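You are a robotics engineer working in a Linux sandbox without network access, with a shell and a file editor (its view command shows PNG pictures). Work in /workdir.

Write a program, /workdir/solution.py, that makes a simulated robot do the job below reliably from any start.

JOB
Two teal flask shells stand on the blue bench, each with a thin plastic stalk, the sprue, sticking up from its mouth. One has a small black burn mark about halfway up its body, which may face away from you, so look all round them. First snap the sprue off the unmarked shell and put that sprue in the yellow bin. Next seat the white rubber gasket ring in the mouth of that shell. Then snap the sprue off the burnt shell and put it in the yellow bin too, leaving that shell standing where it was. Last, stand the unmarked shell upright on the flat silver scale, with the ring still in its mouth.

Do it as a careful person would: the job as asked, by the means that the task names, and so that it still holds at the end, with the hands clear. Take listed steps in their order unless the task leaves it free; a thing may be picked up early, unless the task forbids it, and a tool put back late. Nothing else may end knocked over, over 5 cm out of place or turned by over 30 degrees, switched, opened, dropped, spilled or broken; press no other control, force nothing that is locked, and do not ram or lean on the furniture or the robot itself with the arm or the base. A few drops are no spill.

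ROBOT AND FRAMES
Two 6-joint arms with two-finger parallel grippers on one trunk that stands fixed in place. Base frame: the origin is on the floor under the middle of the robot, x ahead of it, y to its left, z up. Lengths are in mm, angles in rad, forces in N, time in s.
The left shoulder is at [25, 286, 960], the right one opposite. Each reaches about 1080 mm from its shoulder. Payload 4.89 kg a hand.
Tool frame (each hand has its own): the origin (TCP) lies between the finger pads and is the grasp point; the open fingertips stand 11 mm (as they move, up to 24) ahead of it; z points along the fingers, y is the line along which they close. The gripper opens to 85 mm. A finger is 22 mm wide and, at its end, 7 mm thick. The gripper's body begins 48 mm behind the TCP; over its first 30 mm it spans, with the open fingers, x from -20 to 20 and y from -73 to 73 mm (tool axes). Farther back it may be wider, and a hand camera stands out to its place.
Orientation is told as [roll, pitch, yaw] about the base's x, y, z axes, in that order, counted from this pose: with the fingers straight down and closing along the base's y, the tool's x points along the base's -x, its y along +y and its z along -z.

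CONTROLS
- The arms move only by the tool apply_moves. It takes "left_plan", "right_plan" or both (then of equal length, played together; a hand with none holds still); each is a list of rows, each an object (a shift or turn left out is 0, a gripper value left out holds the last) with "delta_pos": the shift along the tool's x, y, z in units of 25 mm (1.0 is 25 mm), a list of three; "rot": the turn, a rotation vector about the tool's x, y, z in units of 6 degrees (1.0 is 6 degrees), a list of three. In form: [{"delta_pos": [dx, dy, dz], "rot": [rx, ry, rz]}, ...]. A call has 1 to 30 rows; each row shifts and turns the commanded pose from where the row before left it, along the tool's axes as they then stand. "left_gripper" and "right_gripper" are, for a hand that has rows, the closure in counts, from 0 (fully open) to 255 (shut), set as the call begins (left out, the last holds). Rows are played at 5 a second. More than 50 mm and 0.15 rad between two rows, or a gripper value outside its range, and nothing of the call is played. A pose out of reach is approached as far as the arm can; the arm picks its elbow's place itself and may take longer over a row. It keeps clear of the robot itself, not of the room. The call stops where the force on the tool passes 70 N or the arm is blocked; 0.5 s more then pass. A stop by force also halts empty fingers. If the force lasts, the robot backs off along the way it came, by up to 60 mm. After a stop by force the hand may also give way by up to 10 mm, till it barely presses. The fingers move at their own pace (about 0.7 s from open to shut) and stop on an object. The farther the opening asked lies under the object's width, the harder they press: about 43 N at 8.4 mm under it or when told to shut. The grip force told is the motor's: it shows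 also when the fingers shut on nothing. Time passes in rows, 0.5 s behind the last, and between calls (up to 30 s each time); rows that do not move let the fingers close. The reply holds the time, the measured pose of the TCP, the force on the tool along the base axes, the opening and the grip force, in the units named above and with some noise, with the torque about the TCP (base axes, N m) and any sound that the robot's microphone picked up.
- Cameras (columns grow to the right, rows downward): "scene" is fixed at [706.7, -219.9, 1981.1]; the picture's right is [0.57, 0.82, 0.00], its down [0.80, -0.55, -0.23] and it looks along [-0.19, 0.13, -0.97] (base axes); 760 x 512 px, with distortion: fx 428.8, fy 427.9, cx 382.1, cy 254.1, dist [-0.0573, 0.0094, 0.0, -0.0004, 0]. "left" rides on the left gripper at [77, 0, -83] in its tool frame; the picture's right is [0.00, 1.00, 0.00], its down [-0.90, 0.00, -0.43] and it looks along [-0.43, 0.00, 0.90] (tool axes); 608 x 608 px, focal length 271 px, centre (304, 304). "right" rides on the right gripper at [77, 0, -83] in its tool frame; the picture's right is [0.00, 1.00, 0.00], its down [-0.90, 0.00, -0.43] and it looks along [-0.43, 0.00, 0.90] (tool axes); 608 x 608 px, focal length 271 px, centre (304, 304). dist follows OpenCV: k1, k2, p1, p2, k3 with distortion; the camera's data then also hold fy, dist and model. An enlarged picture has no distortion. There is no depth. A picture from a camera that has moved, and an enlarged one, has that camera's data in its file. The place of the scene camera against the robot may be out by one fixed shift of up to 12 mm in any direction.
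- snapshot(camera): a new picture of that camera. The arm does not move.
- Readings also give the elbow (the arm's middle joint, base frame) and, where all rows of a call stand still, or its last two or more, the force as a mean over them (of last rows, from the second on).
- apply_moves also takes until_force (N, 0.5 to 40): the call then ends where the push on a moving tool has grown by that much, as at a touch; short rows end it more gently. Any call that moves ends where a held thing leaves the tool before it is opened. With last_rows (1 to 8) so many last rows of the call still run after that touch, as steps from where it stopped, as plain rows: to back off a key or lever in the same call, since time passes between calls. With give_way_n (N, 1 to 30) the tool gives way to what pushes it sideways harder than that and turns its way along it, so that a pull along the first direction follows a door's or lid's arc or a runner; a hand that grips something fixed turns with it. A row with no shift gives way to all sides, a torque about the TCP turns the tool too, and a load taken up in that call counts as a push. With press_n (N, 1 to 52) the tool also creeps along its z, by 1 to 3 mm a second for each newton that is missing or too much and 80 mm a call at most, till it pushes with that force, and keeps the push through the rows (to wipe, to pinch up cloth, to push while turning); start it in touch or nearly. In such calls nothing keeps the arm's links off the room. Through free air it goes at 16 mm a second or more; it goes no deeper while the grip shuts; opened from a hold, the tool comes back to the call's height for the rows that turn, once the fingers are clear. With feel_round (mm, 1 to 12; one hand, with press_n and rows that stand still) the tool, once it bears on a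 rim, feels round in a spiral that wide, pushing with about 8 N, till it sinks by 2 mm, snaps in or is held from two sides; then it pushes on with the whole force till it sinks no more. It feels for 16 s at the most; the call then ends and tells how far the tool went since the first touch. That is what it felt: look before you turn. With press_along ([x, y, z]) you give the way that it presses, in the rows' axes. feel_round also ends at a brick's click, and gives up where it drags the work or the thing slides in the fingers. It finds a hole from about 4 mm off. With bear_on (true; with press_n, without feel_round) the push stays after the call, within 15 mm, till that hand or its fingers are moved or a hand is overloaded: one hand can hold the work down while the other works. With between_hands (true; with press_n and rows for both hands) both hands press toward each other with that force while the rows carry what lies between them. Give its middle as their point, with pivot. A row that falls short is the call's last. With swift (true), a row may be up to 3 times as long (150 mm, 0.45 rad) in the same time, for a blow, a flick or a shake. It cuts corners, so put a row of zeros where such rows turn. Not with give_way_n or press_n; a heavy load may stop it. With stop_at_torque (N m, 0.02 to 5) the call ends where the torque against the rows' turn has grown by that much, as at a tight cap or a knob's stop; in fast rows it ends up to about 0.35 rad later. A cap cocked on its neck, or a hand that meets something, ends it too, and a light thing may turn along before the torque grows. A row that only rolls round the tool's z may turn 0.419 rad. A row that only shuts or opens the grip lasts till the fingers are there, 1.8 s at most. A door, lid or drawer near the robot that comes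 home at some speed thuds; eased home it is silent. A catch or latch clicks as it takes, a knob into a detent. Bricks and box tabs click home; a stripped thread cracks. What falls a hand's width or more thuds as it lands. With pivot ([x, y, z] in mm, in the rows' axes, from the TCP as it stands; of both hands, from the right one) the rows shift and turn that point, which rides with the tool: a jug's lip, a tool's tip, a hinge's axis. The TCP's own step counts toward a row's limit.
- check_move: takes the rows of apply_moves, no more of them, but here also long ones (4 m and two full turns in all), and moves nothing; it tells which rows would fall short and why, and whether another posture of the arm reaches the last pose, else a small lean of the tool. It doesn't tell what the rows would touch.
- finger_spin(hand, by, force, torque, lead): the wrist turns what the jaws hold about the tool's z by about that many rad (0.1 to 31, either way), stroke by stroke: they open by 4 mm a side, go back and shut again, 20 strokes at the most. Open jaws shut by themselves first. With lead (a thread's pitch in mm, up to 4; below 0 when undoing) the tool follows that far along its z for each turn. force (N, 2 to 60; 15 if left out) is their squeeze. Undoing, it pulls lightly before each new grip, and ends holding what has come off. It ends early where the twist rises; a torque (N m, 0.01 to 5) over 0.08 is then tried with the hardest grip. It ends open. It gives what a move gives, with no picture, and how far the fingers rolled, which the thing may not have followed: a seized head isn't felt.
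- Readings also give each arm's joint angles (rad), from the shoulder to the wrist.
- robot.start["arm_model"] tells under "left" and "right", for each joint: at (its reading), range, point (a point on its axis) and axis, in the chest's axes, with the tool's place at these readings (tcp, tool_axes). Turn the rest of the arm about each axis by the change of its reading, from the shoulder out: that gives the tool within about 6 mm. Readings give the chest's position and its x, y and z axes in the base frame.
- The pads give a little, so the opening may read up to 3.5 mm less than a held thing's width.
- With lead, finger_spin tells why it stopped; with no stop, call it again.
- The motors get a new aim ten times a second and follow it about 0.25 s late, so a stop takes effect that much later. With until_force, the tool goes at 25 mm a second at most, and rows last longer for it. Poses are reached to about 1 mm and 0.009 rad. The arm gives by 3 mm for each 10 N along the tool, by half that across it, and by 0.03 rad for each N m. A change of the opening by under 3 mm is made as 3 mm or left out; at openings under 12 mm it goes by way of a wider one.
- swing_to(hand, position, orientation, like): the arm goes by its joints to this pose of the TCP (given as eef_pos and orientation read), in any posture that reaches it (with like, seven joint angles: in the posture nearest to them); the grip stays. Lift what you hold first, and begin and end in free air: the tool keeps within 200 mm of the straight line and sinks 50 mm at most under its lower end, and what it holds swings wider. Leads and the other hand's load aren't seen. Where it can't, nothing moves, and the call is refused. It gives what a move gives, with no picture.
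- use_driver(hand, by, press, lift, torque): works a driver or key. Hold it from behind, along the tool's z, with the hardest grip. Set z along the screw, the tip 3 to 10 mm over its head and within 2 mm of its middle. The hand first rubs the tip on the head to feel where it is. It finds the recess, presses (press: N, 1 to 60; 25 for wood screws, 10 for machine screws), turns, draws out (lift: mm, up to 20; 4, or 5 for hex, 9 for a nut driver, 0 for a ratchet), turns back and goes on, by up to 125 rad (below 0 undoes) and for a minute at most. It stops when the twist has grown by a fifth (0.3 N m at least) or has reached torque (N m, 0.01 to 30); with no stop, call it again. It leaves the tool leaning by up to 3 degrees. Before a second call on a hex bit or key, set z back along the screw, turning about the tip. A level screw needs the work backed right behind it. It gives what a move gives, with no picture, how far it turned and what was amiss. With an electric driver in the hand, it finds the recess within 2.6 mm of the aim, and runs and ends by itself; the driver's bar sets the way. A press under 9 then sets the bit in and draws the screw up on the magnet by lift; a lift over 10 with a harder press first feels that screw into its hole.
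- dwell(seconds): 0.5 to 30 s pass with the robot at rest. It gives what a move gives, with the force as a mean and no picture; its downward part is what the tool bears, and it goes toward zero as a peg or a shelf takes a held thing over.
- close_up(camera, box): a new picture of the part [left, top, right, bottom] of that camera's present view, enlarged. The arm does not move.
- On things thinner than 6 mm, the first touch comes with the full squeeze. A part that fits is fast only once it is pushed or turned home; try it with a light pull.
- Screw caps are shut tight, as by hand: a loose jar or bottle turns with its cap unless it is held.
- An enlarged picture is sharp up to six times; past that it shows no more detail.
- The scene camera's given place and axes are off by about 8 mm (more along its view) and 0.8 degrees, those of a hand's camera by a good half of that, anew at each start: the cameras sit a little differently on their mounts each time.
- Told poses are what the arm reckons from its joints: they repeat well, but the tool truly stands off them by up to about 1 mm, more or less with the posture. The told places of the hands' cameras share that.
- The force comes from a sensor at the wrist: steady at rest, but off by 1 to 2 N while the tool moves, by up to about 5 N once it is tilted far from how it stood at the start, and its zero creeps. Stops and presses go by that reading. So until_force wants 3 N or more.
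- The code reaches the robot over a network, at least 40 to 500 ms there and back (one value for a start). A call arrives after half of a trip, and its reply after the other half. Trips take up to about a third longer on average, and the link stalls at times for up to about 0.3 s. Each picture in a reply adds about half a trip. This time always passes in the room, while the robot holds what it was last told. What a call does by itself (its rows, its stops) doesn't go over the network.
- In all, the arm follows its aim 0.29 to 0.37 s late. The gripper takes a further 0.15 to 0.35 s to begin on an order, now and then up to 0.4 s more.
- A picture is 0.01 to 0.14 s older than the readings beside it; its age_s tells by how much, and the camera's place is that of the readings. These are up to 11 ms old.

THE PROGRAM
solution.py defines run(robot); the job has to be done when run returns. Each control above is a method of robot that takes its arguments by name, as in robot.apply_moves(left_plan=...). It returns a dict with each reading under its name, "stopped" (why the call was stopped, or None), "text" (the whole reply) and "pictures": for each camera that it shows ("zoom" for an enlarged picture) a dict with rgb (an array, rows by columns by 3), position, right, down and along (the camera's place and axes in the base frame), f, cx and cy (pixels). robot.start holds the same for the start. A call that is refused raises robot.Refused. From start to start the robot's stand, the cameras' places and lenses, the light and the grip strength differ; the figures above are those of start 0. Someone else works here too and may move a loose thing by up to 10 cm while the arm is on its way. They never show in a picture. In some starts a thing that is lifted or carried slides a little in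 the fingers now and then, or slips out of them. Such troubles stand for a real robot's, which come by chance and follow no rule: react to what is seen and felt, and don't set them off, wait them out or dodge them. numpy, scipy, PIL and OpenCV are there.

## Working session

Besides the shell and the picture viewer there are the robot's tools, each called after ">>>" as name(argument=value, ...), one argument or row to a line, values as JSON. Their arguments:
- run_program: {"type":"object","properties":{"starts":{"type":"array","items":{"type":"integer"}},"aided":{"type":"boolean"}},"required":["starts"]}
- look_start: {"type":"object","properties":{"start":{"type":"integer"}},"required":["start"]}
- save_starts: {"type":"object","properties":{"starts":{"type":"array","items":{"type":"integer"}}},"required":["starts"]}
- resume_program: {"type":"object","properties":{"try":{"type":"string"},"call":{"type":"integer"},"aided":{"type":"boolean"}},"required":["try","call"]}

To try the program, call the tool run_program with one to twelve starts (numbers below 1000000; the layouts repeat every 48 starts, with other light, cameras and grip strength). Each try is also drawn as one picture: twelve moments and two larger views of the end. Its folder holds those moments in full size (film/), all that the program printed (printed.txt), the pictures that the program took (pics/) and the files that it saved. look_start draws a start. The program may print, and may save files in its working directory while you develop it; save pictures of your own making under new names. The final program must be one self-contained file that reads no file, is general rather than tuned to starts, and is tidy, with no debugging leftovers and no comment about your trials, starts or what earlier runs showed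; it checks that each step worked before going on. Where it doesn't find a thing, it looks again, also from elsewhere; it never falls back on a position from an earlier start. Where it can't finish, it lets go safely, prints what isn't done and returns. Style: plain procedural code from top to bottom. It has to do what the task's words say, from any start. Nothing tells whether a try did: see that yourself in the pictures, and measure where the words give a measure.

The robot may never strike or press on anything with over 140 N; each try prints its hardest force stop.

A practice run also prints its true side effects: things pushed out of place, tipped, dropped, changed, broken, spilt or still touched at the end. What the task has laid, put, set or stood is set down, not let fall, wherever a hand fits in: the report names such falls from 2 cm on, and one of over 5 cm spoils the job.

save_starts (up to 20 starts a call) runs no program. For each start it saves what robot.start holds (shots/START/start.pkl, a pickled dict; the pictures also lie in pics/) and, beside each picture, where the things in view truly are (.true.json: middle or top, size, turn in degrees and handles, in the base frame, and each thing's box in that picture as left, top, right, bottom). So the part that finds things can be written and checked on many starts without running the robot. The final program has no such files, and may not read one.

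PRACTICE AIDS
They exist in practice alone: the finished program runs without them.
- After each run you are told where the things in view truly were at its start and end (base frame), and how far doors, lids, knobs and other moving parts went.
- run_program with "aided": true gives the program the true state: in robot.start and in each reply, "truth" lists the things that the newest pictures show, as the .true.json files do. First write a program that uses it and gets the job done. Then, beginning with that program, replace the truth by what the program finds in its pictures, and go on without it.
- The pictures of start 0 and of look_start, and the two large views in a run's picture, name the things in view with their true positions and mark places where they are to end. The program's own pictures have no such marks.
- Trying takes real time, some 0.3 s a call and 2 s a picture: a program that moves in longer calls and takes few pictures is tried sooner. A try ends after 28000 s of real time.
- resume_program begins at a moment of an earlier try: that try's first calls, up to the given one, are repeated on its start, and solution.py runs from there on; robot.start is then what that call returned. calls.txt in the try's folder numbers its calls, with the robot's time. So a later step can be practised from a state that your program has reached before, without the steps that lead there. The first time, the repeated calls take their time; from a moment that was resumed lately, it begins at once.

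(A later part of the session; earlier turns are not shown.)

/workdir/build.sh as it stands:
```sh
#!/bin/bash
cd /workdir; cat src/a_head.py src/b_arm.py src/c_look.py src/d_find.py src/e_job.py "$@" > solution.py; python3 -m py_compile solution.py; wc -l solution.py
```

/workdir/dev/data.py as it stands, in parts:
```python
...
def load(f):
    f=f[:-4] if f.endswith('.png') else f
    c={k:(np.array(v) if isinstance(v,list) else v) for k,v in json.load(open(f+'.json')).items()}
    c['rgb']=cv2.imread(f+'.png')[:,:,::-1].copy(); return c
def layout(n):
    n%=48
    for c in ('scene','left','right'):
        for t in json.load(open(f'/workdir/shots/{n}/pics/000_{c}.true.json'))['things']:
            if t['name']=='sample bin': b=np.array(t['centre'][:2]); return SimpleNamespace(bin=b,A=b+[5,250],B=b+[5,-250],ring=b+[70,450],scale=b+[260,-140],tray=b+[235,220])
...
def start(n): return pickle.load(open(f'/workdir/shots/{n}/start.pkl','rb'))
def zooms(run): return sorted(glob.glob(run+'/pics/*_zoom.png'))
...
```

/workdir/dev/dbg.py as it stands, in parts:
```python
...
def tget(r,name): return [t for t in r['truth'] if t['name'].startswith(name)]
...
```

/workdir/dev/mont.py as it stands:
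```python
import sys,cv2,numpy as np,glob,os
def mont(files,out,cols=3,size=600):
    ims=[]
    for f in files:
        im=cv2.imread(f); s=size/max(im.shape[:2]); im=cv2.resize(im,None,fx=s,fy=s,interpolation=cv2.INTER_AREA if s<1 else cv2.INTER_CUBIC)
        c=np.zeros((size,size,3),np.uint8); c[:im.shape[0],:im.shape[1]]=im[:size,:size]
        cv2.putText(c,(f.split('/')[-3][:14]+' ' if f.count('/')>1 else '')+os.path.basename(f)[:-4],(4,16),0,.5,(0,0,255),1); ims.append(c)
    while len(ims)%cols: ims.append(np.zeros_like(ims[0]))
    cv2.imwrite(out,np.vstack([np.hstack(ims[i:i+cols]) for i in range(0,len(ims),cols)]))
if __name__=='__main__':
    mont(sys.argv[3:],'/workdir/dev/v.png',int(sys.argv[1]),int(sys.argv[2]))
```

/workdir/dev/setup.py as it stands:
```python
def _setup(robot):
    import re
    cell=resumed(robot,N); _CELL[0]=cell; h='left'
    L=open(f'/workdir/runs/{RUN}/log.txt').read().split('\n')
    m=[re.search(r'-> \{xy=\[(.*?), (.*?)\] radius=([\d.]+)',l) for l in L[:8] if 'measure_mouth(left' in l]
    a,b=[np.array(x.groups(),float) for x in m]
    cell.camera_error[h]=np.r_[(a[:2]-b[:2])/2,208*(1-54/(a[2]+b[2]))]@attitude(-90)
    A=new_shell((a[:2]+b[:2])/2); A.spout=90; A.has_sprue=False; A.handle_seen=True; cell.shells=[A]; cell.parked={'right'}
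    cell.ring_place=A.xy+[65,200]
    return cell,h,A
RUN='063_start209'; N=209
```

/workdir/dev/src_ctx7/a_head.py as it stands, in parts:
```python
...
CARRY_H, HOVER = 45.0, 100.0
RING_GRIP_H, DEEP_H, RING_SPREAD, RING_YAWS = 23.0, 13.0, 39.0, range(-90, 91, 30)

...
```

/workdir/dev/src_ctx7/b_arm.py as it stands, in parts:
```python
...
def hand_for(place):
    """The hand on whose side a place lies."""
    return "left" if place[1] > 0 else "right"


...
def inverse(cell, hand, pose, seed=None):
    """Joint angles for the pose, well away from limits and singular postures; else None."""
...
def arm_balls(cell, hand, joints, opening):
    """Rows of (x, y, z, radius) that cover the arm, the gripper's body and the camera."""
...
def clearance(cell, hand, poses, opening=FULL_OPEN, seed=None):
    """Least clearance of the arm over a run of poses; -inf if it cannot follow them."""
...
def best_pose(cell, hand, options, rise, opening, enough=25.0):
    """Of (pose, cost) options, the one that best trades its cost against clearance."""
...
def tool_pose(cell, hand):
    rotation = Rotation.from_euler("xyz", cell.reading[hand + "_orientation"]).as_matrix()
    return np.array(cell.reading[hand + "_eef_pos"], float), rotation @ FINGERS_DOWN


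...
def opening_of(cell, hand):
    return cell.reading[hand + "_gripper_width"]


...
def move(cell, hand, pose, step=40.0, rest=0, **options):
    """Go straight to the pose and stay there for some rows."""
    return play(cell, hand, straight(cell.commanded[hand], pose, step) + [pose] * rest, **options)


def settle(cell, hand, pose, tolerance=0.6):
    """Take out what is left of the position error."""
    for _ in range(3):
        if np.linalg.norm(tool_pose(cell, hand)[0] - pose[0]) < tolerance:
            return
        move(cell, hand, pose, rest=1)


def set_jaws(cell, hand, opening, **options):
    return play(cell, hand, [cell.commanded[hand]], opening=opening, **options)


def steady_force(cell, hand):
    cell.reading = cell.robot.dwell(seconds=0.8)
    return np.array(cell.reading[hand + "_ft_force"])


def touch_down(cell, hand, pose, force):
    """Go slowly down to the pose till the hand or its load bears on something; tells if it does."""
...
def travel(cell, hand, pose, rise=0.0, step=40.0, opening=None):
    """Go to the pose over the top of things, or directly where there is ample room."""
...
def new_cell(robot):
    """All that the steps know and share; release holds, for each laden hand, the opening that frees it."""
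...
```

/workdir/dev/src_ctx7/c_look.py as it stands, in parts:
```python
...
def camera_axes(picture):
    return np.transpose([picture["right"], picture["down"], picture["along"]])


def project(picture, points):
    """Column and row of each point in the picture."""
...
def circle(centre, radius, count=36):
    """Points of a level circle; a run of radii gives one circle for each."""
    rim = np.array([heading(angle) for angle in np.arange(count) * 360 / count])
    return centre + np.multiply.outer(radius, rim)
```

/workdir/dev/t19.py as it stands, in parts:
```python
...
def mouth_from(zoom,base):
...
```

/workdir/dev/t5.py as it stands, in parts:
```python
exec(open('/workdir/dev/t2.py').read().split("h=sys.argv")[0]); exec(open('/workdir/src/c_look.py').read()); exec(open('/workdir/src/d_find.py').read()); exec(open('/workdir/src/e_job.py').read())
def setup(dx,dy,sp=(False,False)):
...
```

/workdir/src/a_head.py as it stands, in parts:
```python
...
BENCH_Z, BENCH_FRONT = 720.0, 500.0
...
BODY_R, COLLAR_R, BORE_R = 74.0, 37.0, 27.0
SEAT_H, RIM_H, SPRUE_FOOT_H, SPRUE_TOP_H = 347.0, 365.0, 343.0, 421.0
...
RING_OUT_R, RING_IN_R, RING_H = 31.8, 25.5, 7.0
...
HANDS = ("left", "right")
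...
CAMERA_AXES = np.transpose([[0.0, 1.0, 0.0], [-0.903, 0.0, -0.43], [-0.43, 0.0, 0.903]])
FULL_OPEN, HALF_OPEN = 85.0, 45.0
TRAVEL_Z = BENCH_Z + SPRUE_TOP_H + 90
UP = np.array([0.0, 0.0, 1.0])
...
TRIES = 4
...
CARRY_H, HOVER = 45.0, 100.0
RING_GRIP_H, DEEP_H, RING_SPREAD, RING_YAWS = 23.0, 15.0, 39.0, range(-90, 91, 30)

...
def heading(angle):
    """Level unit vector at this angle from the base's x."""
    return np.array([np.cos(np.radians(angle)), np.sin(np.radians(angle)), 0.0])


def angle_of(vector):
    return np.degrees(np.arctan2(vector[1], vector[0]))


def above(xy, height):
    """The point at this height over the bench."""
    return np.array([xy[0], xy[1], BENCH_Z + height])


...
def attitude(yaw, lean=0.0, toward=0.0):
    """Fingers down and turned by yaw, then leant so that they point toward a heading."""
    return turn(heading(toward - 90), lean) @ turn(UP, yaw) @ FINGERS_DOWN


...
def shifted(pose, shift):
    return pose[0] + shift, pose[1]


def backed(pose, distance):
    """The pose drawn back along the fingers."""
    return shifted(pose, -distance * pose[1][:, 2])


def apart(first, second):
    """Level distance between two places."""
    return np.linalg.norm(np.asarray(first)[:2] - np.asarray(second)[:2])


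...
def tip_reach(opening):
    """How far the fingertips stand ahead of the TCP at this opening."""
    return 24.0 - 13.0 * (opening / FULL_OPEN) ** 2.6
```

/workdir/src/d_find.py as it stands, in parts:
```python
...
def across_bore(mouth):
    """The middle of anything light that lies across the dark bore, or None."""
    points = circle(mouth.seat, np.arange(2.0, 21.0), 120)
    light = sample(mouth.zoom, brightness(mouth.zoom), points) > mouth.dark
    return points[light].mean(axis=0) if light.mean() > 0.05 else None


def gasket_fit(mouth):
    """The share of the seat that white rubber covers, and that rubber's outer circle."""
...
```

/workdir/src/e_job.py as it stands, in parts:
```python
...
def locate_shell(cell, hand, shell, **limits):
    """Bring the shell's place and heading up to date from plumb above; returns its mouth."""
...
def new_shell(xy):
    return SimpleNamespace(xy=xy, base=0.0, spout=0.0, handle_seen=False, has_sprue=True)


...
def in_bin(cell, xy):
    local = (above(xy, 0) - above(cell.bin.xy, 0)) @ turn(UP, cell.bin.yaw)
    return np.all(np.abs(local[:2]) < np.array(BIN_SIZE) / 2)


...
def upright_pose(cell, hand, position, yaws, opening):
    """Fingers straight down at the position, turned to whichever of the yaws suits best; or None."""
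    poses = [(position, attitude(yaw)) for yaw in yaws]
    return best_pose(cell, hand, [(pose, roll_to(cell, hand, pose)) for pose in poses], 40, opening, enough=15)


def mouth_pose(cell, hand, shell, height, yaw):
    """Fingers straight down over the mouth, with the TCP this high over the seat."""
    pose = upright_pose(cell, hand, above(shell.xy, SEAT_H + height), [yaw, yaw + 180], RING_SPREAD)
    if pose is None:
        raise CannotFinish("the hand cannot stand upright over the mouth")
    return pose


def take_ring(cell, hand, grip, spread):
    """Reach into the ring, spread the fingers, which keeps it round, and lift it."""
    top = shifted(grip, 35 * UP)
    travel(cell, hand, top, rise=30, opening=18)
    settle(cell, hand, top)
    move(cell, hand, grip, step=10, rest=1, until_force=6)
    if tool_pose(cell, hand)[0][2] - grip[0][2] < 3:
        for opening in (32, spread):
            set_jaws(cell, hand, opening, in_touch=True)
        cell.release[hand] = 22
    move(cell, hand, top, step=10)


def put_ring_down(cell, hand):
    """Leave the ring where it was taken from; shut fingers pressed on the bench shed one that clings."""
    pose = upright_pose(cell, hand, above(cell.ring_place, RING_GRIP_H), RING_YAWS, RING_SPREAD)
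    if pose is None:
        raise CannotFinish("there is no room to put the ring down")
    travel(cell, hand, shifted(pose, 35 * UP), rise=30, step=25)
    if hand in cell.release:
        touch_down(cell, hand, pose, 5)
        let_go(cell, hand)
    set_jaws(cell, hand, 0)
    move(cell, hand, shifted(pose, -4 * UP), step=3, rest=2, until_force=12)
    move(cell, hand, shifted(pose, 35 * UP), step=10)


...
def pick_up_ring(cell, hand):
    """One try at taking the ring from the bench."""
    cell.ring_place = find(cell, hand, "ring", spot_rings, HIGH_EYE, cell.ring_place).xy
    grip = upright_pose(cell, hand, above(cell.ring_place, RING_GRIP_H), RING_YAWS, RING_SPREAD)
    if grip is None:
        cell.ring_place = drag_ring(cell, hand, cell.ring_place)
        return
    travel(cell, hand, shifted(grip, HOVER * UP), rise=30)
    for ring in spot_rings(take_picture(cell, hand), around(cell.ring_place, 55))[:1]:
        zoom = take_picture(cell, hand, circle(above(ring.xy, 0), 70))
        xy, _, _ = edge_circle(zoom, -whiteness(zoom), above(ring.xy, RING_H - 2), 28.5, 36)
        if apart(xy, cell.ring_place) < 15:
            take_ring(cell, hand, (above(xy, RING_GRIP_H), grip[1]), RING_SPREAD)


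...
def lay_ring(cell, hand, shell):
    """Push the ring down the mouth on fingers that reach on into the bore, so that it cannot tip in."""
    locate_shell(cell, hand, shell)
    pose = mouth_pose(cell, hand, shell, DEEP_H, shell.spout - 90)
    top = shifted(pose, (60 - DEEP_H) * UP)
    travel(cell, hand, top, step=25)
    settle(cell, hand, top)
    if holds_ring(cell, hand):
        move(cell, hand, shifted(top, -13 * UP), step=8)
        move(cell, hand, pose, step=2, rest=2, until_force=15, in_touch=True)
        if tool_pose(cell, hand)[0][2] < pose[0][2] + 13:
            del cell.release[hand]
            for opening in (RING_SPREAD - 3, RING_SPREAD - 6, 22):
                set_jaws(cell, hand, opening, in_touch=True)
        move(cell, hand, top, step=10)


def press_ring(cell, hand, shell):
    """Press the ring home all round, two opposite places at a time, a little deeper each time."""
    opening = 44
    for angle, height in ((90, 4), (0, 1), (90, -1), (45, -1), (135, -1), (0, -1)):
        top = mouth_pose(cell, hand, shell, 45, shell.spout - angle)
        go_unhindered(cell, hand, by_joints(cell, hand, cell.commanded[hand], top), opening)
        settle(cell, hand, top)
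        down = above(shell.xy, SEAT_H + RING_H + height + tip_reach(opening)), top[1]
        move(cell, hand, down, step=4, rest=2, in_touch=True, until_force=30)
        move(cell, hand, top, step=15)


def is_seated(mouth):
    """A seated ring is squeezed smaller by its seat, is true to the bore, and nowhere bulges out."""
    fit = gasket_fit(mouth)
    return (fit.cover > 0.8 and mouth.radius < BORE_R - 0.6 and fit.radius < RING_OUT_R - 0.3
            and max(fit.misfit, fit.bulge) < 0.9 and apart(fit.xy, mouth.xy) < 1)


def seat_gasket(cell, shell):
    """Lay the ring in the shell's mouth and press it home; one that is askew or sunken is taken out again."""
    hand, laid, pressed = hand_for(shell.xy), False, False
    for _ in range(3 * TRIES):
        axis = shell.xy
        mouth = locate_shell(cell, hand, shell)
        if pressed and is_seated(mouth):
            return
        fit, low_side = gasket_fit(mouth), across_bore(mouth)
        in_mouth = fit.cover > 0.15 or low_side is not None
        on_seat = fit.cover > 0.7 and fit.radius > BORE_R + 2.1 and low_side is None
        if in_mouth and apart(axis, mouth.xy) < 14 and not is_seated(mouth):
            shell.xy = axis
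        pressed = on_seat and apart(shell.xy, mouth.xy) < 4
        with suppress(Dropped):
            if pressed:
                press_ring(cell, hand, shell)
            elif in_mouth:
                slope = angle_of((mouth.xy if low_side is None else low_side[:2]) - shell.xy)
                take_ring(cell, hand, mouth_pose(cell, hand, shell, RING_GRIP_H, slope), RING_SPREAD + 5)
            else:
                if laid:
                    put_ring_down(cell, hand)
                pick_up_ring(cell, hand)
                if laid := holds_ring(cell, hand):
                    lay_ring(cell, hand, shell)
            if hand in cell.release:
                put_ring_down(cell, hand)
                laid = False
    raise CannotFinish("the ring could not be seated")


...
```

```bash
cd /workdir && sed -i 's/23.0, 15.0, 39.0/23.0, 13.0, 39.0/' src/a_head.py && sed -i 's/pose\[0\]\[2\] + 13:/pose[0][2] + 15:/' src/e_job.py && sed -i '/^RUN=/d' dev/setup.py && cat >> dev/setup.py <<'E'
def rz(r):
    t=tget(r,'gasket r'); s=tget(r,'shell')
    if not t: return 'gone'
    t=t[0]; return f"{(np.array(t['centre'])-(s[0]['top'] if s else 0)).astype(int).tolist()} {[int(c[2]-1067) for c in t['corners']]} top {t['top_z']-1067:.0f}"
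def snap(cell,h,tag,f0=None):
    f=steady_force(cell,h)-f0 if f0 is not None else np.zeros(3)
    r=cell.robot.close_up(camera=h,box=[204,250,404,450])
    print(tag,round(tool_pose(cell,h)[0][2]-1067,1),f.round(1),opening_of(cell,h),rz(r))
E
cat > dev/e32.py <<'E'
RUN='067_start309'; N=309
def _body(robot):
    cell,h,A=_setup(robot)
    low=np.array([577.3,204.9]); slope=angle_of(low-A.xy)
    grip=mouth_pose(cell,h,A,13,slope); top=shifted(grip,47*UP)
    travel(cell,h,top,rise=30,opening=18); settle(cell,h,top); f0=steady_force(cell,h); snap(cell,h,'top')
    print(move(cell,h,grip,step=8,rest=1,until_force=6)[1]); snap(cell,h,'in',f0)
    for o in (28,32,36):
        set_jaws(cell,h,o,in_touch=True); snap(cell,h,f'o{o}',f0)
    for d in (8,16,24,47):
        move(cell,h,shifted(grip,d*UP),step=4,in_touch=True); snap(cell,h,f'up{d}',f0)
_run=_body
E
./build.sh dev/dbg.py dev/trace.py dev/setup.py dev/e32.py
```

```text
1447 solution.py
```

>>> resume_program(
  try="067_start309",
  call=114,
  aided=true,
)

```text
start 309: the program ran to its end; ended at 282 s after 30 calls; force stops 0; side effects: none; picture: runs/069_start309/film.png
truly, at the start (base frame, mm): untrimmed flask shell middle [585.0, 176.0, 903.0], turned -90.0 degrees; sprue middle [585.0, 200.0, 1102.0], turned -90.0 degrees; sample bin middle [580.0, -50.0, 782.0], turned 0.0 degrees; gasket ring middle [650.0, 400.0, 723.0]; shell top [585.0, 200.0, 1067.0], turned -90.0 degrees; flask shell with a black burn mark middle [585.0, -324.0, 903.0], turned -90.0 degrees; sprue middle [585.0, -300.0, 1102.0], turned -90.0 degrees; bench scale middle [840.0, -190.0, 729.0], turned -90.0 degrees
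truly, at the end (base frame, mm): untrimmed flask shell middle [586.0, 176.0, 903.0], turned -90.0 degrees; sprue middle [548.0, -65.0, 727.0], turned 175.0 degrees; sample bin middle [580.0, -50.0, 782.0], turned 0.0 degrees; gasket ring middle [594.0, 195.0, 1079.0]; shell top [586.0, 201.0, 1067.0], turned -90.0 degrees; flask shell with a black burn mark middle [585.0, -324.0, 903.0], turned -90.0 degrees; sprue middle [585.0, -300.0, 1102.0], turned -90.0 degrees; bench scale middle [840.0, -190.0, 729.0], turned -90.0 degrees
truly, parts that move: power switch of the foil press turns from 0 (shut) to 90 (open) degrees: 90 at the start, 90 to 90 on the way, 90 at the end; air valve of the foil press turns from 90 (shut) to 0 (open) degrees: 0 at the start, 0 to 0 on the way, 0 at the end; stamp button of the foil press slides from 0 (shut) to 6 (open) mm: -0 at the start, -0 to -0 on the way, -0 at the end; dwell switch of the foil press turns from 0 (shut) to 90 (open) degrees: 0 at the start, 0 to 0 on the way, 0 at the end; stop button of the foil press slides from 0 (shut) to 6 (open) mm: -0 at the start, -0 to -0 on the way, -0 at the end; bench scale tare button slides from 0 (shut) to 2 (open) mm: -0 at the start, -0 to -0 on the way, -0 at the end; heat switch of the foil press turns from 0 (shut) to 90 (open) degrees: 90 at the start, 90 to 90 on the way, 90 at the end
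top 59.5 [0. 0. 0.] 18.0 [6, -3, 8] [20, -3, -2, 25] top 33
None
in 12.9 [-0.4 -0.2  0.4] 18.0 [6, -4, 5] [21, -7, -5, 22] top 30
o28 13.6 [-0.4  0.6  2.3] 28.1 [5, -3, 7] [17, -7, -5, 20] top 33
o32 13.7 [-0.1  0.4  2.2] 32.4 [5, -3, 7] [18, -7, -5, 21] top 35
o36 14.0 [-0.6  0.1  1.5] 36.0 [4, -3, 8] [20, -7, -4, 20] top 37
up8 21.2 [-0.3  0.2 -0.6] 36.0 [0, 0, 13] [21, -3, -1, 22] top 43
up16 29.3 [ 0.2  0.3 -0.3] 34.7 [5, -3, 13] [22, -3, 1, 24] top 39
up24 37.2 [ 0.4  0.  -0.4] 35.3 [8, -6, 13] [20, -2, 6, 27] top 37
up47 59.6 [-0.4 -0.2 -0.2] 35.3 [8, -6, 12] [23, -1, 6, 27] top 33
t 281.7 {'snap_sprue': 0, 'pick_up_ring': 0, 'take_ring': 0, 'press_ring': 0, 'carry_shell': 0, 'look_round': 0, 'find_bin': 0, 'find': 0}
```

```bash
cd /workdir && python3 dev/mont.py 5 400 $(ls runs/069_start309/pics/*_zoom.png | tail -9)
```

```text
(no output)
```

View /workdir/dev/v.png

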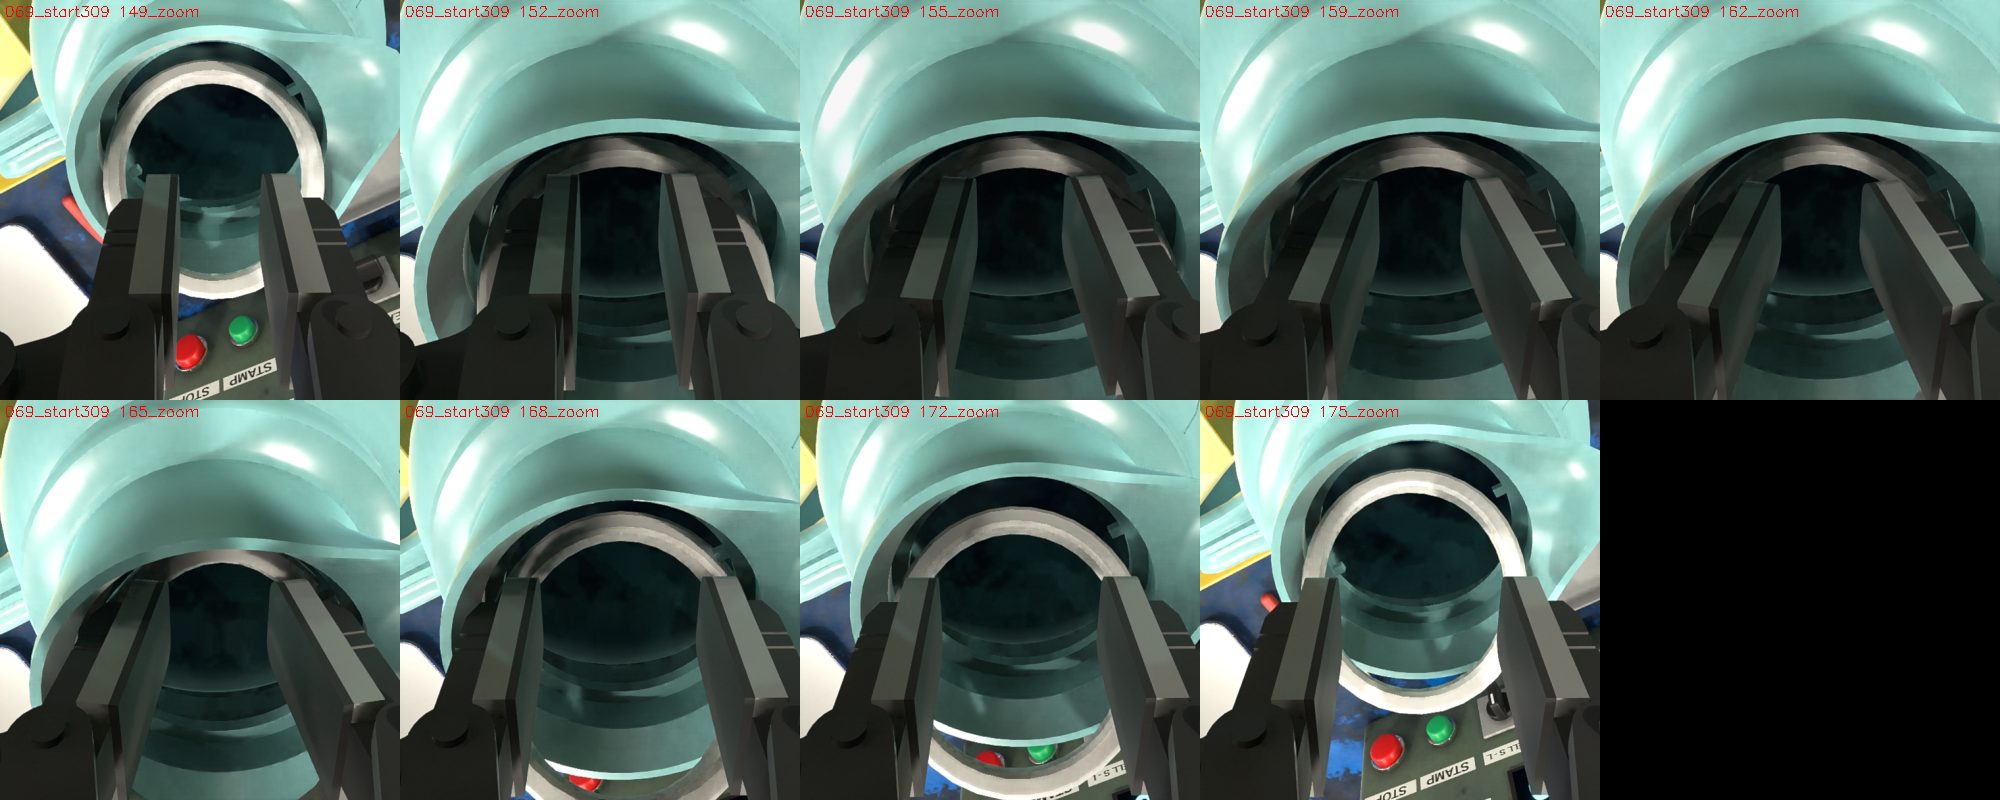

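```bash
cd /workdir && cat > dev/e33.py <<'E'
RUN='067_start309'; N=309
def _body(robot):
    cell,h,A=_setup(robot)
    low=np.array([577.3,204.9]); slope=angle_of(low-A.xy)
    crest=above(A.xy,RIM_H+1.5+tip_reach(0))-38*heading(slope)
    grip=upright_pose(cell,h,crest,[slope+90,slope-90],40); top=shifted(grip,45*UP)
    travel(cell,h,top,rise=30,opening=40); settle(cell,h,top); f0=steady_force(cell,h); snap(cell,h,'top')
    print(move(cell,h,grip,step=8,rest=1,until_force=6)[1]); snap(cell,h,'in',f0)
    for o in (20,0):
        set_jaws(cell,h,o,in_touch=True); snap(cell,h,f'o{o}',f0)
    move(cell,h,top,step=8); snap(cell,h,'up',f0)
    out=float(np.sign(grip[1][:,1]@heading(slope)))
    pose=upright_pose(cell,h,above(cell.ring_place,RING_GRIP_H+2),RING_YAWS,RING_SPREAD)
    pose=shifted(pose,-28.6*out*pose[1][:,1])
    travel(cell,h,shifted(pose,35*UP),rise=30,step=25); snap(cell,h,'over')
    print(touch_down(cell,h,pose,5)); snap(cell,h,'down'); set_jaws(cell,h,22); move(cell,h,shifted(pose,60*UP),step=10); snap(cell,h,'end')
_run=_body
E
./build.sh dev/dbg.py dev/trace.py dev/setup.py dev/e33.py
```

```text
1452 solution.py
```

>>> resume_program(
  try="067_start309",
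  call=114,
  aided=true,
)

```text
start 309: the program ran to its end; ended at 293 s after 30 calls; force stops 0; side effects: none; picture: runs/070_start309/film.png
truly, at the start (base frame, mm): untrimmed flask shell middle [585.0, 176.0, 903.0], turned -90.0 degrees; sprue middle [585.0, 200.0, 1102.0], turned -90.0 degrees; sample bin middle [580.0, -50.0, 782.0], turned 0.0 degrees; gasket ring middle [650.0, 400.0, 723.0]; shell top [585.0, 200.0, 1067.0], turned -90.0 degrees; flask shell with a black burn mark middle [585.0, -324.0, 903.0], turned -90.0 degrees; sprue middle [585.0, -300.0, 1102.0], turned -90.0 degrees; bench scale middle [840.0, -190.0, 729.0], turned -90.0 degrees
truly, at the end (base frame, mm): untrimmed flask shell middle [586.0, 176.0, 903.0], turned -89.0 degrees; sprue middle [548.0, -65.0, 727.0], turned 175.0 degrees; sample bin middle [580.0, -50.0, 782.0], turned 0.0 degrees; gasket ring middle [653.0, 403.0, 723.0]; shell top [586.0, 200.0, 1067.0], turned -89.0 degrees; flask shell with a black burn mark middle [585.0, -324.0, 903.0], turned -90.0 degrees; sprue middle [585.0, -300.0, 1102.0], turned -90.0 degrees; bench scale middle [840.0, -190.0, 729.0], turned -90.0 degrees; white rag middle [745.0, 612.0, 724.0], its own corners [[758.0, 694.0, 728.0], [802.0, 549.0, 722.0], [718.0, 539.0, 724.0], [683.0, 662.0, 723.0]], 91% lying open; gasket tray middle [815.0, 170.0, 731.0], turned -90.0 degrees; power switch of the foil press middle [934.0, 255.0, 785.0], turned to 90.0 degrees (shut 0.0, open 90.0); heat switch of the foil press middle [934.0, 185.0, 785.0], turned to 90.0 degrees (shut 0.0, open 90.0); dwell switch of the foil press middle [934.0, 115.0, 785.0], turned to 0.0 degrees (shut 0.0, open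 90.0); stamp button of the foil press middle [938.0, 45.0, 785.0], slid to -0.0 (shut 0.0, open 6.0)
truly, parts that move: power switch of the foil press turns from 0 (shut) to 90 (open) degrees: 90 at the start, 90 to 90 on the way, 90 at the end; heat switch of the foil press turns from 0 (shut) to 90 (open) degrees: 90 at the start, 90 to 90 on the way, 90 at the end; dwell switch of the foil press turns from 0 (shut) to 90 (open) degrees: 0 at the start, 0 to 0 on the way, 0 at the end; stamp button of the foil press slides from 0 (shut) to 6 (open) mm: -0 at the start, -0 to -0 on the way, -0 at the end
top 88.3 [0. 0. 0.] 40.3 [6, -3, 8] [20, -3, -2, 25] top 33
None
in 43.3 [-0.3 -0.1 -0.4] 40.3 [6, -3, 8] [20, -3, -2, 25] top 33
o20 43.2 [-0.5 -0.1 -0.3] 20.3 [8, -4, 9] [19, -5, 0, 24] top 31
o0 43.3 [-0.6  0.  -0.4] 2.0 [11, -6, 11] [24, -2, -1, 23] top 31
up 88.8 [-0.1 -0.1 -0.4] 2.0 [17, -7, 53] [64, 41, 43, 68] top 77
over -285.1 [0. 0. 0.] 2.0 [75, 205, -321] [-305, -314, -334, -329] top -297
False
down -322.0 [0. 0. 0.] 2.0 [68, 207, -342] [-342, -342, -343, -344] top -334
end -262.0 [0. 0. 0.] 22.0 [67, 203, -344] [-344, -343, -344, -344] top -340
t 292.3 {'snap_sprue': 0, 'pick_up_ring': 0, 'take_ring': 0, 'press_ring': 0, 'carry_shell': 0, 'look_round': 0, 'find_bin': 0, 'find': 0}
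```

```bash
cd /workdir && python3 dev/mont.py 4 400 $(ls $(ls -d runs/*start309 | tail -1)/pics/*_zoom.png | tail -8)
```

```text
(no output)
```

View /workdir/dev/v.png

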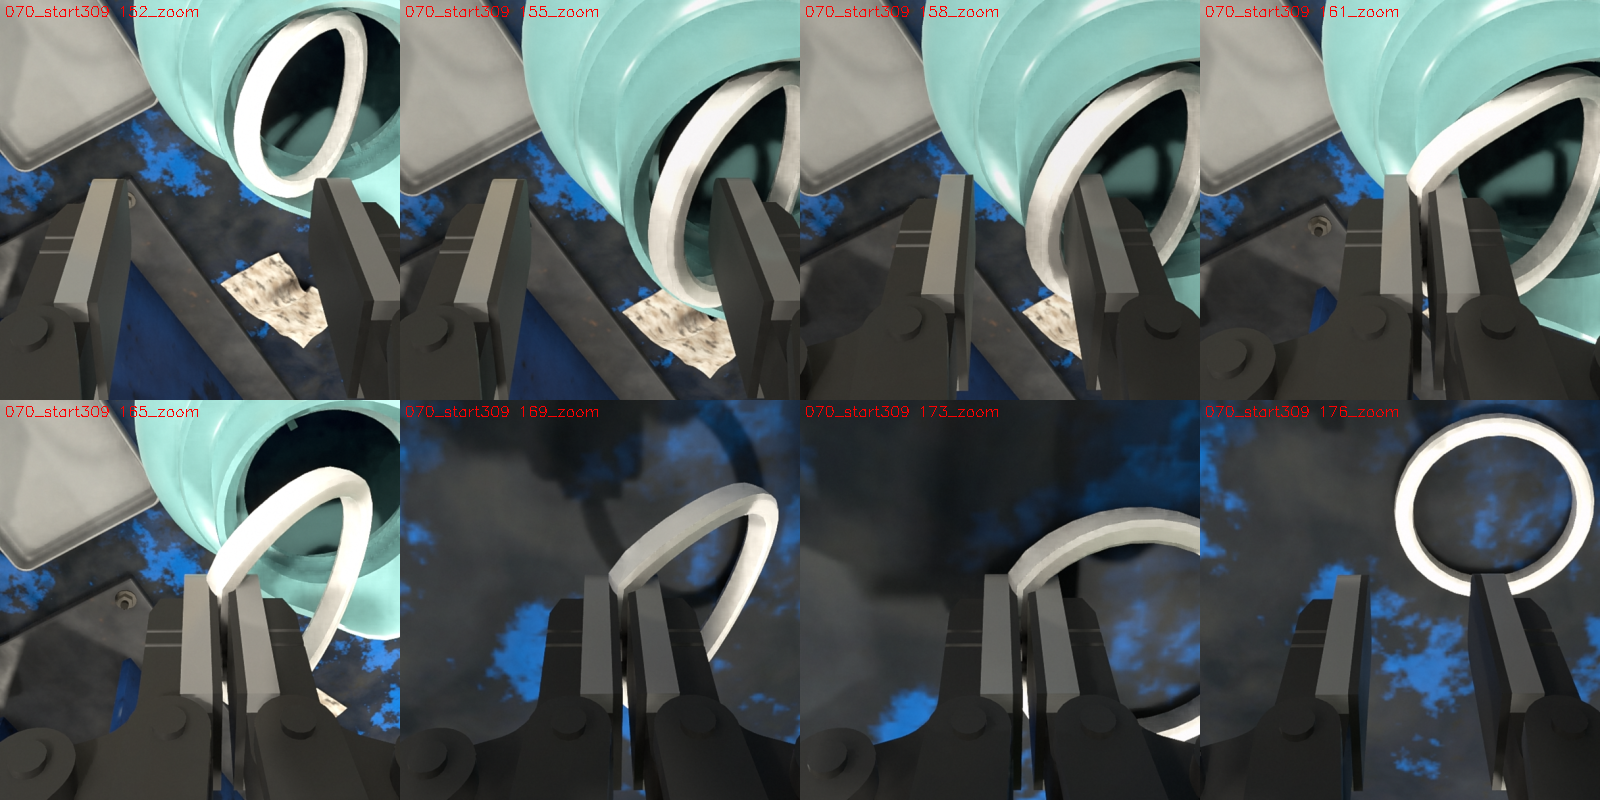

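```bash
cd /workdir && python3 - <<'E'
def sub(f,a,b,n=1):
    s=open(f).read(); assert s.count(a)==n,(f,a,s.count(a)); open(f,'w').write(s.replace(a,b))
sub('src/d_find.py','''    """The middle of anything light that lies across the dark bore, or None."""''','''    """Points of anything light that lies across the dark bore, or None."""''')
sub('src/d_find.py','''    return points[light].mean(axis=0) if light.mean() > 0.05 else None
''','''    return points[light] if light.mean() > 0.05 else None


def far_side(arc):
    """From points on one side of the ring: about where its opposite side is, and the bearing to there."""
    middle = arc.mean(axis=0)
    bearing = min(range(0, 360, 10),
                  key=lambda angle: np.linalg.norm(middle + RING_IN_R * heading(angle) - arc, axis=1).std())
    return middle + 2 * RING_IN_R * heading(bearing), bearing
''')
f='src/e_job.py'
sub(f,'''def mouth_pose(cell, hand, shell, height, yaw):
    """Fingers straight down over the mouth, with the TCP this high over the seat."""
    pose = upright_pose(cell, hand, above(shell.xy, SEAT_H + height), [yaw, yaw + 180], RING_SPREAD)''','''def mouth_pose(cell, hand, xy, height, yaw):
    """Fingers straight down at a place in the mouth, with the TCP this high over the seat."""
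    pose = upright_pose(cell, hand, above(xy, SEAT_H + height), [yaw, yaw + 180], RING_SPREAD)''')
sub(f,'''def take_ring(cell, hand, grip, spread):
    """Reach into the ring, spread the fingers, which keeps it round, and lift it."""
    top = shifted(grip, 35 * UP)
    travel(cell, hand, top, rise=30, opening=18)''','''def take_ring(cell, hand, grip, openings):
    """Come down with the first opening, go through the others to hold the ring, and lift it."""
    top = shifted(grip, 35 * UP)
    travel(cell, hand, top, rise=30, opening=openings[0])''')
sub(f,'for opening in (32, spread):','for opening in openings[1:]:')
sub(f,'''step=3, rest=2, until_force=12)
''','''step=3, rest=2, until_force=12)
    set_jaws(cell, hand, 16)
''')
sub(f,'''    """One try at taking the ring from the bench."""''','''    """One try at taking the ring from the bench, on fingers spread inside it."""''')
sub(f,'grip[1]), RING_SPREAD)','grip[1]), (18, 32, RING_SPREAD))')
sub(f,'mouth_pose(cell, hand, shell, DEEP_H','mouth_pose(cell, hand, shell.xy, DEEP_H')
sub(f,'mouth_pose(cell, hand, shell, 45','mouth_pose(cell, hand, shell.xy, 45')
s=open(f).read(); a=s.index('def seat_gasket'); b=s.index('            else:\n                if laid:')
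s=s[:a]+'''def seat_gasket(cell, shell):
    """Lay the ring in the shell's mouth and press it home.

    One that lies askew is pinched by its high side and taken out; a sunken one is lifted from inside.
    """
    hand, laid, pressed, pinched = hand_for(shell.xy), False, False, False
    for _ in range(4 * TRIES):
        axis = shell.xy
        mouth = locate_shell(cell, hand, shell)
        if pressed and is_seated(mouth):
            return
        fit = gasket_fit(mouth)
        in_mouth = fit.cover > 0.15 or across_bore(mouth) is not None
        if in_mouth and apart(axis, mouth.xy) < 20 and not is_seated(mouth):
            shell.xy, mouth.seat = axis, above(axis, SEAT_H)
        arc = across_bore(mouth)
        pressed = arc is None and fit.cover > 0.7 and fit.radius > BORE_R + 2.1 and apart(shell.xy, mouth.xy) < 4
        pinched = arc is not None and not pinched
        with suppress(Dropped):
            if pressed:
                press_ring(cell, hand, shell)
            elif pinched:
                wall, bearing = far_side(arc)
                take_ring(cell, hand, mouth_pose(cell, hand, wall, PINCH_H, bearing + 90), (44, 20, 4))
            elif in_mouth:
                slope = angle_of(mouth.xy - shell.xy) if arc is None else far_side(arc)[1]
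                take_ring(cell, hand, mouth_pose(cell, hand, shell.xy, RING_GRIP_H, slope), (18, 32, 44))
'''+s[b:]
open(f,'w').write(s)
sub('src/a_head.py','RING_GRIP_H, DEEP_H, RING_SPREAD, RING_YAWS = 23.0, 13.0, 39.0, range(-90, 91, 30)','RING_GRIP_H, DEEP_H, PINCH_H = 23.0, 13.0, 43.5\nRING_SPREAD, RING_YAWS = 39.0, range(-90, 91, 30)')
E
sed -n 1,25p dev/t19.py | cut -c1-220; grep -n "across_bore" src/*.py
```

```text
exec(open('/workdir/dev/data.py').read())
import re
def mouth_from(zoom,base):
    # centre guess: ray through the picture's middle
    h,w=zoom['rgb'].shape[:2]
    d=zoom['along']+zoom['right']*(w/2-zoom['cx'])/zoom['f']+zoom['down']*(h/2-zoom['cy'])/zoom['f']
    z=BENCH_Z+base+SEAT_H; xy=(zoom['position']+d*(z-zoom['position'][2])/d[2])[:2]
    f=spot_mouths(zoom,around(xy,25),base)
    if f: xy=f[0].xy
    seat=above(xy,base+SEAT_H)
    dark = np.nanpercentile(sample(zoom, brightness(zoom), circle(seat, np.arange(2.0, 21.0))), 30) + 0.25
    xy, _, _ = edge_circle(zoom, np.minimum(brightness(zoom), dark), seat, 16, 38)
    xy, radius, mis = edge_circle(zoom, brightness(zoom), above(xy, base + SEAT_H), 21, 30)
    return SimpleNamespace(xy=xy, radius=radius, dark=dark, zoom=zoom, seat=above(xy, base + SEAT_H),mis=mis)
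if __name__=='__main__':
    rows=[]
    for d in sorted(glob.glob('/workdir/runs/05[24]_*')):
        zs=zooms(d); m=mouth_from(load(zs[-1]),18)
        top=m.seat+RING_H*UP; pale=paleness(m.zoom)
        xy,r,mis=edge_circle(m.zoom,-pale,top,26,37)
        off=np.linalg.norm(m.zoom['position'][:2]-m.xy)
        s=ndimage.median_filter(mis,5,mode='wrap')
        print(d[-11:],f'off {off:4.1f} rin {m.radius:.2f} rout {r:.2f} outer mis',np.percentile(np.abs(mis),[80,90,95]),f'max {s.max():.2f} min {s.min():.2f}','inner',np.percentile(np.abs(m.mis),[80,90]))
        pts=circle(above(xy,18+SEAT_H+RING_H),np.arange(22,42,0.25),720)
        im=np.dstack([np.nan_to_num(sample(m.zoom,m.zoom['rgb'][...,c],pts)) for c in (2,1,0)]).astype(np.uint8)
src/d_find.py:131:def across_bore(mouth):
src/e_job.py:306:        shell.has_sprue = across_bore(locate_shell(cell, hand, shell)) is not None
src/e_job.py:437:        in_mouth = fit.cover > 0.15 or across_bore(mouth) is not None
src/e_job.py:440:        arc = across_bore(mouth)
```

```bash
cd /workdir && cat > dev/t40.py <<'E'
__name__='x'
exec(open('/workdir/dev/t19.py').read())
cases=[('063_start209/pics/194_zoom',(636.6,200.5),0),('063_start209/pics/215_zoom',(636.6,200.5),0),('054_start63/pics/189_zoom',(586.4,149.7),0),
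('067_start309/pics/141_zoom',(586.2,199.7),0),('067_start309/pics/163_zoom',(586.2,199.7),0),('067_start309/pics/196_zoom',(586.2,199.7),0)]
def calib(run):
    zs=zooms(run)[:2]; a,b=[mouth_from(load(f),0) for f in zs]
    return np.r_[(a.xy-b.xy)/2,208*(1-54/(a.radius+b.radius))]@attitude(-90)
ims=[]
for f,axis,_ in cases:
    p=load('runs/'+f); e=calib('runs/'+f.split('/')[0]); p['position']=p['position']-camera_axes(p)@CAMERA_AXES.T@e
    m=mouth_from(p,0); m.seat=above(axis,SEAT_H); arc=across_bore(m)
    wall,b=far_side(arc); print(f,wall[:2]-axis,b)
    im=p['rgb'][...,::-1].copy(); w=above(wall,RIM_H+4)
    for q in project(p,arc): cv2.circle(im,tuple(int(v) for v in q),1,(255,0,0),-1)
    for s in (-22,0,22):
        a,c=project(p,np.array([w+s*heading(b)+11*heading(b+90),w+s*heading(b)-11*heading(b+90)])); cv2.line(im,tuple(int(v) for v in a),tuple(int(v) for v in c),(0,0,255),3 if s else 1)
    ims.append(cv2.resize(im,(400,400)))
cv2.imwrite('dev/v.png',np.vstack([np.hstack(ims[:3]),np.hstack(ims[3:])]))
E
python3 dev/t40.py
cat > dev/t41.py <<'E'
exec(open('/workdir/dev/data.py').read()); exec(open('/workdir/src/e_job.py').read())
from multiprocessing import Pool
def mk(n):
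    st=start(n); cell=new_cell(SimpleNamespace(start=st)); L=layout(n)
    for xy,sp in ((L.A,False),(L.B,True)):
        s=new_shell(xy*1.0); s.spout=90; s.has_sprue=sp; cell.shells.append(s)
    cell.bin=SimpleNamespace(xy=L.bin,yaw=0)
    for h in HANDS:
        j=inverse(cell,h,(np.array([340.0,1.3*cell.shoulder[h][1],TRAVEL_Z+60]),attitude(0))); cell.standing[h]=arm_balls(cell,h,j,85)
    return cell,L
def can_drag(cell,hand,xy,dists=(50,90,130),leans=(20,35)):
    for distance, lean, toward in itertools.product(dists, leans, range(0, 360, 30)):
        hook = backed((above(xy, 5), attitude(toward + 180, lean, toward)), tip_reach(0))
        goal = above(xy, RING_GRIP_H) - (distance - 15) * heading(toward)
        end = shifted(hook, -distance * heading(toward))
        if (goal[0] > BENCH_FRONT + 45 and clearance(cell, hand, [backed(hook, 60), hook, end], 0) > 8
                and upright_pose(cell, 'left', goal, RING_YAWS, FULL_OPEN) is not None): return distance,lean,toward
def one(a):
    cell,L=mk(309); xy=L.A+a[0]*heading(a[1])[:2]
    if xy[0]<BENCH_FRONT+10 or in_bin(cell,xy): return '-'
    if upright_pose(cell,'left',above(xy,23),RING_YAWS,39) is not None: return 'L'
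    if upright_pose(cell,'right',above(xy,23),RING_YAWS,39) is not None: return 'R'
    if can_drag(cell,'left',xy): return 'd'
    if can_drag(cell,'right',xy): return 'r'
    return 'X'
if __name__=='__main__':
    A=list(range(-90,181,20)); print(A)
    with Pool(2) as P:
        for r in (110,125,150,190): print(r,' '.join(P.map(one,[(r,a) for a in A])),flush=True)
E
time python3 dev/t41.py
```

```text
063_start209/pics/194_zoom [16.7 45.8] 70
063_start209/pics/215_zoom [22.39 37.88] 60
054_start63/pics/189_zoom [ 36.21 -30.38] 320
067_start309/pics/141_zoom [ 35.16 -20.69] 330
067_start309/pics/163_zoom [42.77 15.26] 20
067_start309/pics/196_zoom [ 33.67 -27.81] 320
[-90, -70, -50, -30, -10, 10, 30, 50, 70, 90, 110, 130, 150, 170]
110 X X X X X X d d d d d X - -
125 X X X X X d d d d L L - - -
150 X X X X X d d d L L L - - -
190 - - X R d d d L L L L - - -
real	0m13.416s
user	0m25.363s
sys	0m0.144s
```

View /workdir/dev/v.png

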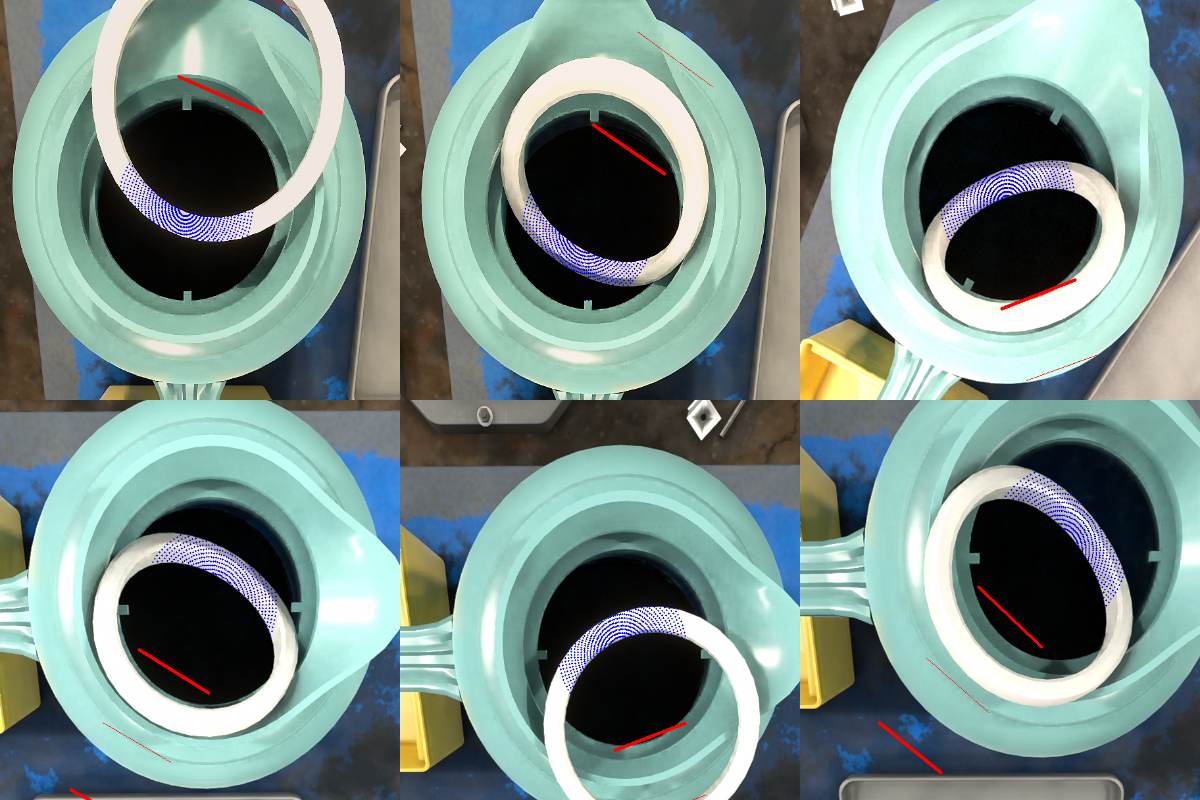

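```bash
cd /workdir && sed -i 's/return middle + 2 \* RING_IN_R \* heading(bearing), bearing/return middle + 47 * heading(bearing), bearing/' src/d_find.py && cat > dev/t42.py <<'E'
exec(open('/workdir/dev/t41.py').read().split('def one')[0])
def can_pinch(cell,hand,xy):
    options=[]
    for lean,toward,side,flip in itertools.product((0,15,30,45),range(0,360,30),(90,-90),(0,180)):
        wall=above(xy,1+11*np.sin(np.radians(lean)))+28.6*heading(toward+side)
        options.append((backed((wall,attitude(toward+flip,lean,toward)),tip_reach(0)),0.3*lean))
    return best_pose(cell,hand,options,40,24,enough=12)
def one(a):
    cell,L=mk(a[2]); xy=L.A+a[0]*heading(a[1])[:2]
    if xy[0]<BENCH_FRONT+10 or in_bin(cell,xy): return '-'
    if upright_pose(cell,'left',above(xy,23),RING_YAWS,39) is not None: return 'L'
    t=time.time()
    for h in HANDS:
        p=can_pinch(cell,h,xy)
        if p is not None: return h[0]+str(int(round(np.degrees(np.arccos(-p[1][2,2]))/15)))
    return 'X'
if __name__=='__main__':
    A=list(range(-90,181,20)); print('   ',*[f'{a:3d}' for a in A])
    with Pool(2) as P:
      for n in (309,209):
        for r in (110,125,150,190): print(r,*[f'{x:>3}' for x in P.map(one,[(r,a,n) for a in A])],flush=True)
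E
time python3 dev/t42.py
```

```text
    -90 -70 -50 -30 -10  10  30  50  70  90 110 130 150 170
110   X  r2  l3  l3  l2  l2  l2  l1  l1  l1  l1  l1   -   -/workdir/dev/t42.py:15: RuntimeWarning: invalid value encountered in arccos
  if p is not None: return h[0]+str(int(round(np.degrees(np.arccos(-p[1][2,2]))/15)))
multiprocessing.pool.RemoteTraceback: 
"""
Traceback (most recent call last):
  File "/workdir/dev/t42.py", line 15, in one
    if p is not None: return h[0]+str(int(round(np.degrees(np.arccos(-p[1][2,2]))/15)))
                                          ~~~~~^^^^^^^^^^^^^^^^^^^^^^^^^^^^^^^^^^^^^^
ValueError: cannot convert float NaN to integer
"""

The above exception was the direct cause of the following exception:

Traceback (most recent call last):
  File "/workdir/dev/t42.py", line 21, in <module>
    for r in (110,125,150,190): print(r,*[f'{x:>3}' for x in P.map(one,[(r,a,n) for a in A])],flush=True)
                                                             ~~~~~^^^^^^^^^^^^^^^^^^^^^^^^^^
ValueError: cannot convert float NaN to integer

real	0m6.072s
user	0m10.732s
sys	0m0.151s
```

```bash
cd /workdir && sed -i 's/np.arccos(-p\[1\]\[2,2\])/np.arccos(min(1,-p[1][2,2]))/' dev/t42.py && time python3 dev/t42.py
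```

```text
    -90 -70 -50 -30 -10  10  30  50  70  90 110 130 150 170
110   X  r2  l3  l3  l2  l2  l2  l1  l1  l1  l1  l1   -   -
125   X  l3  l3  l2  l2  l2  l1  l1  l0   L   L   -   -   -
150   X   X  l3  l2  l2  l2  l1  l0   L   L   L   -   -   -
190   -   -  l3  l2  l1  l1  l0   L   L   L   L   -   -   -
110   X  r2  l3  l3  l2  l2  l2  l1  l1  l1  l1  l1  l1  l1
125   X  l3  l3  l2  l2  l2  l1  l1  l0   L   L   L   L   L
150   X   X  l3  l2  l2  l2  l1  l0   L   L   L   L   -   -
190   -   -  l3  l2  l1  l1  l0   L   L   L   L   L   -   -
real	0m19.764s
user	0m37.187s
sys	0m0.288s
```

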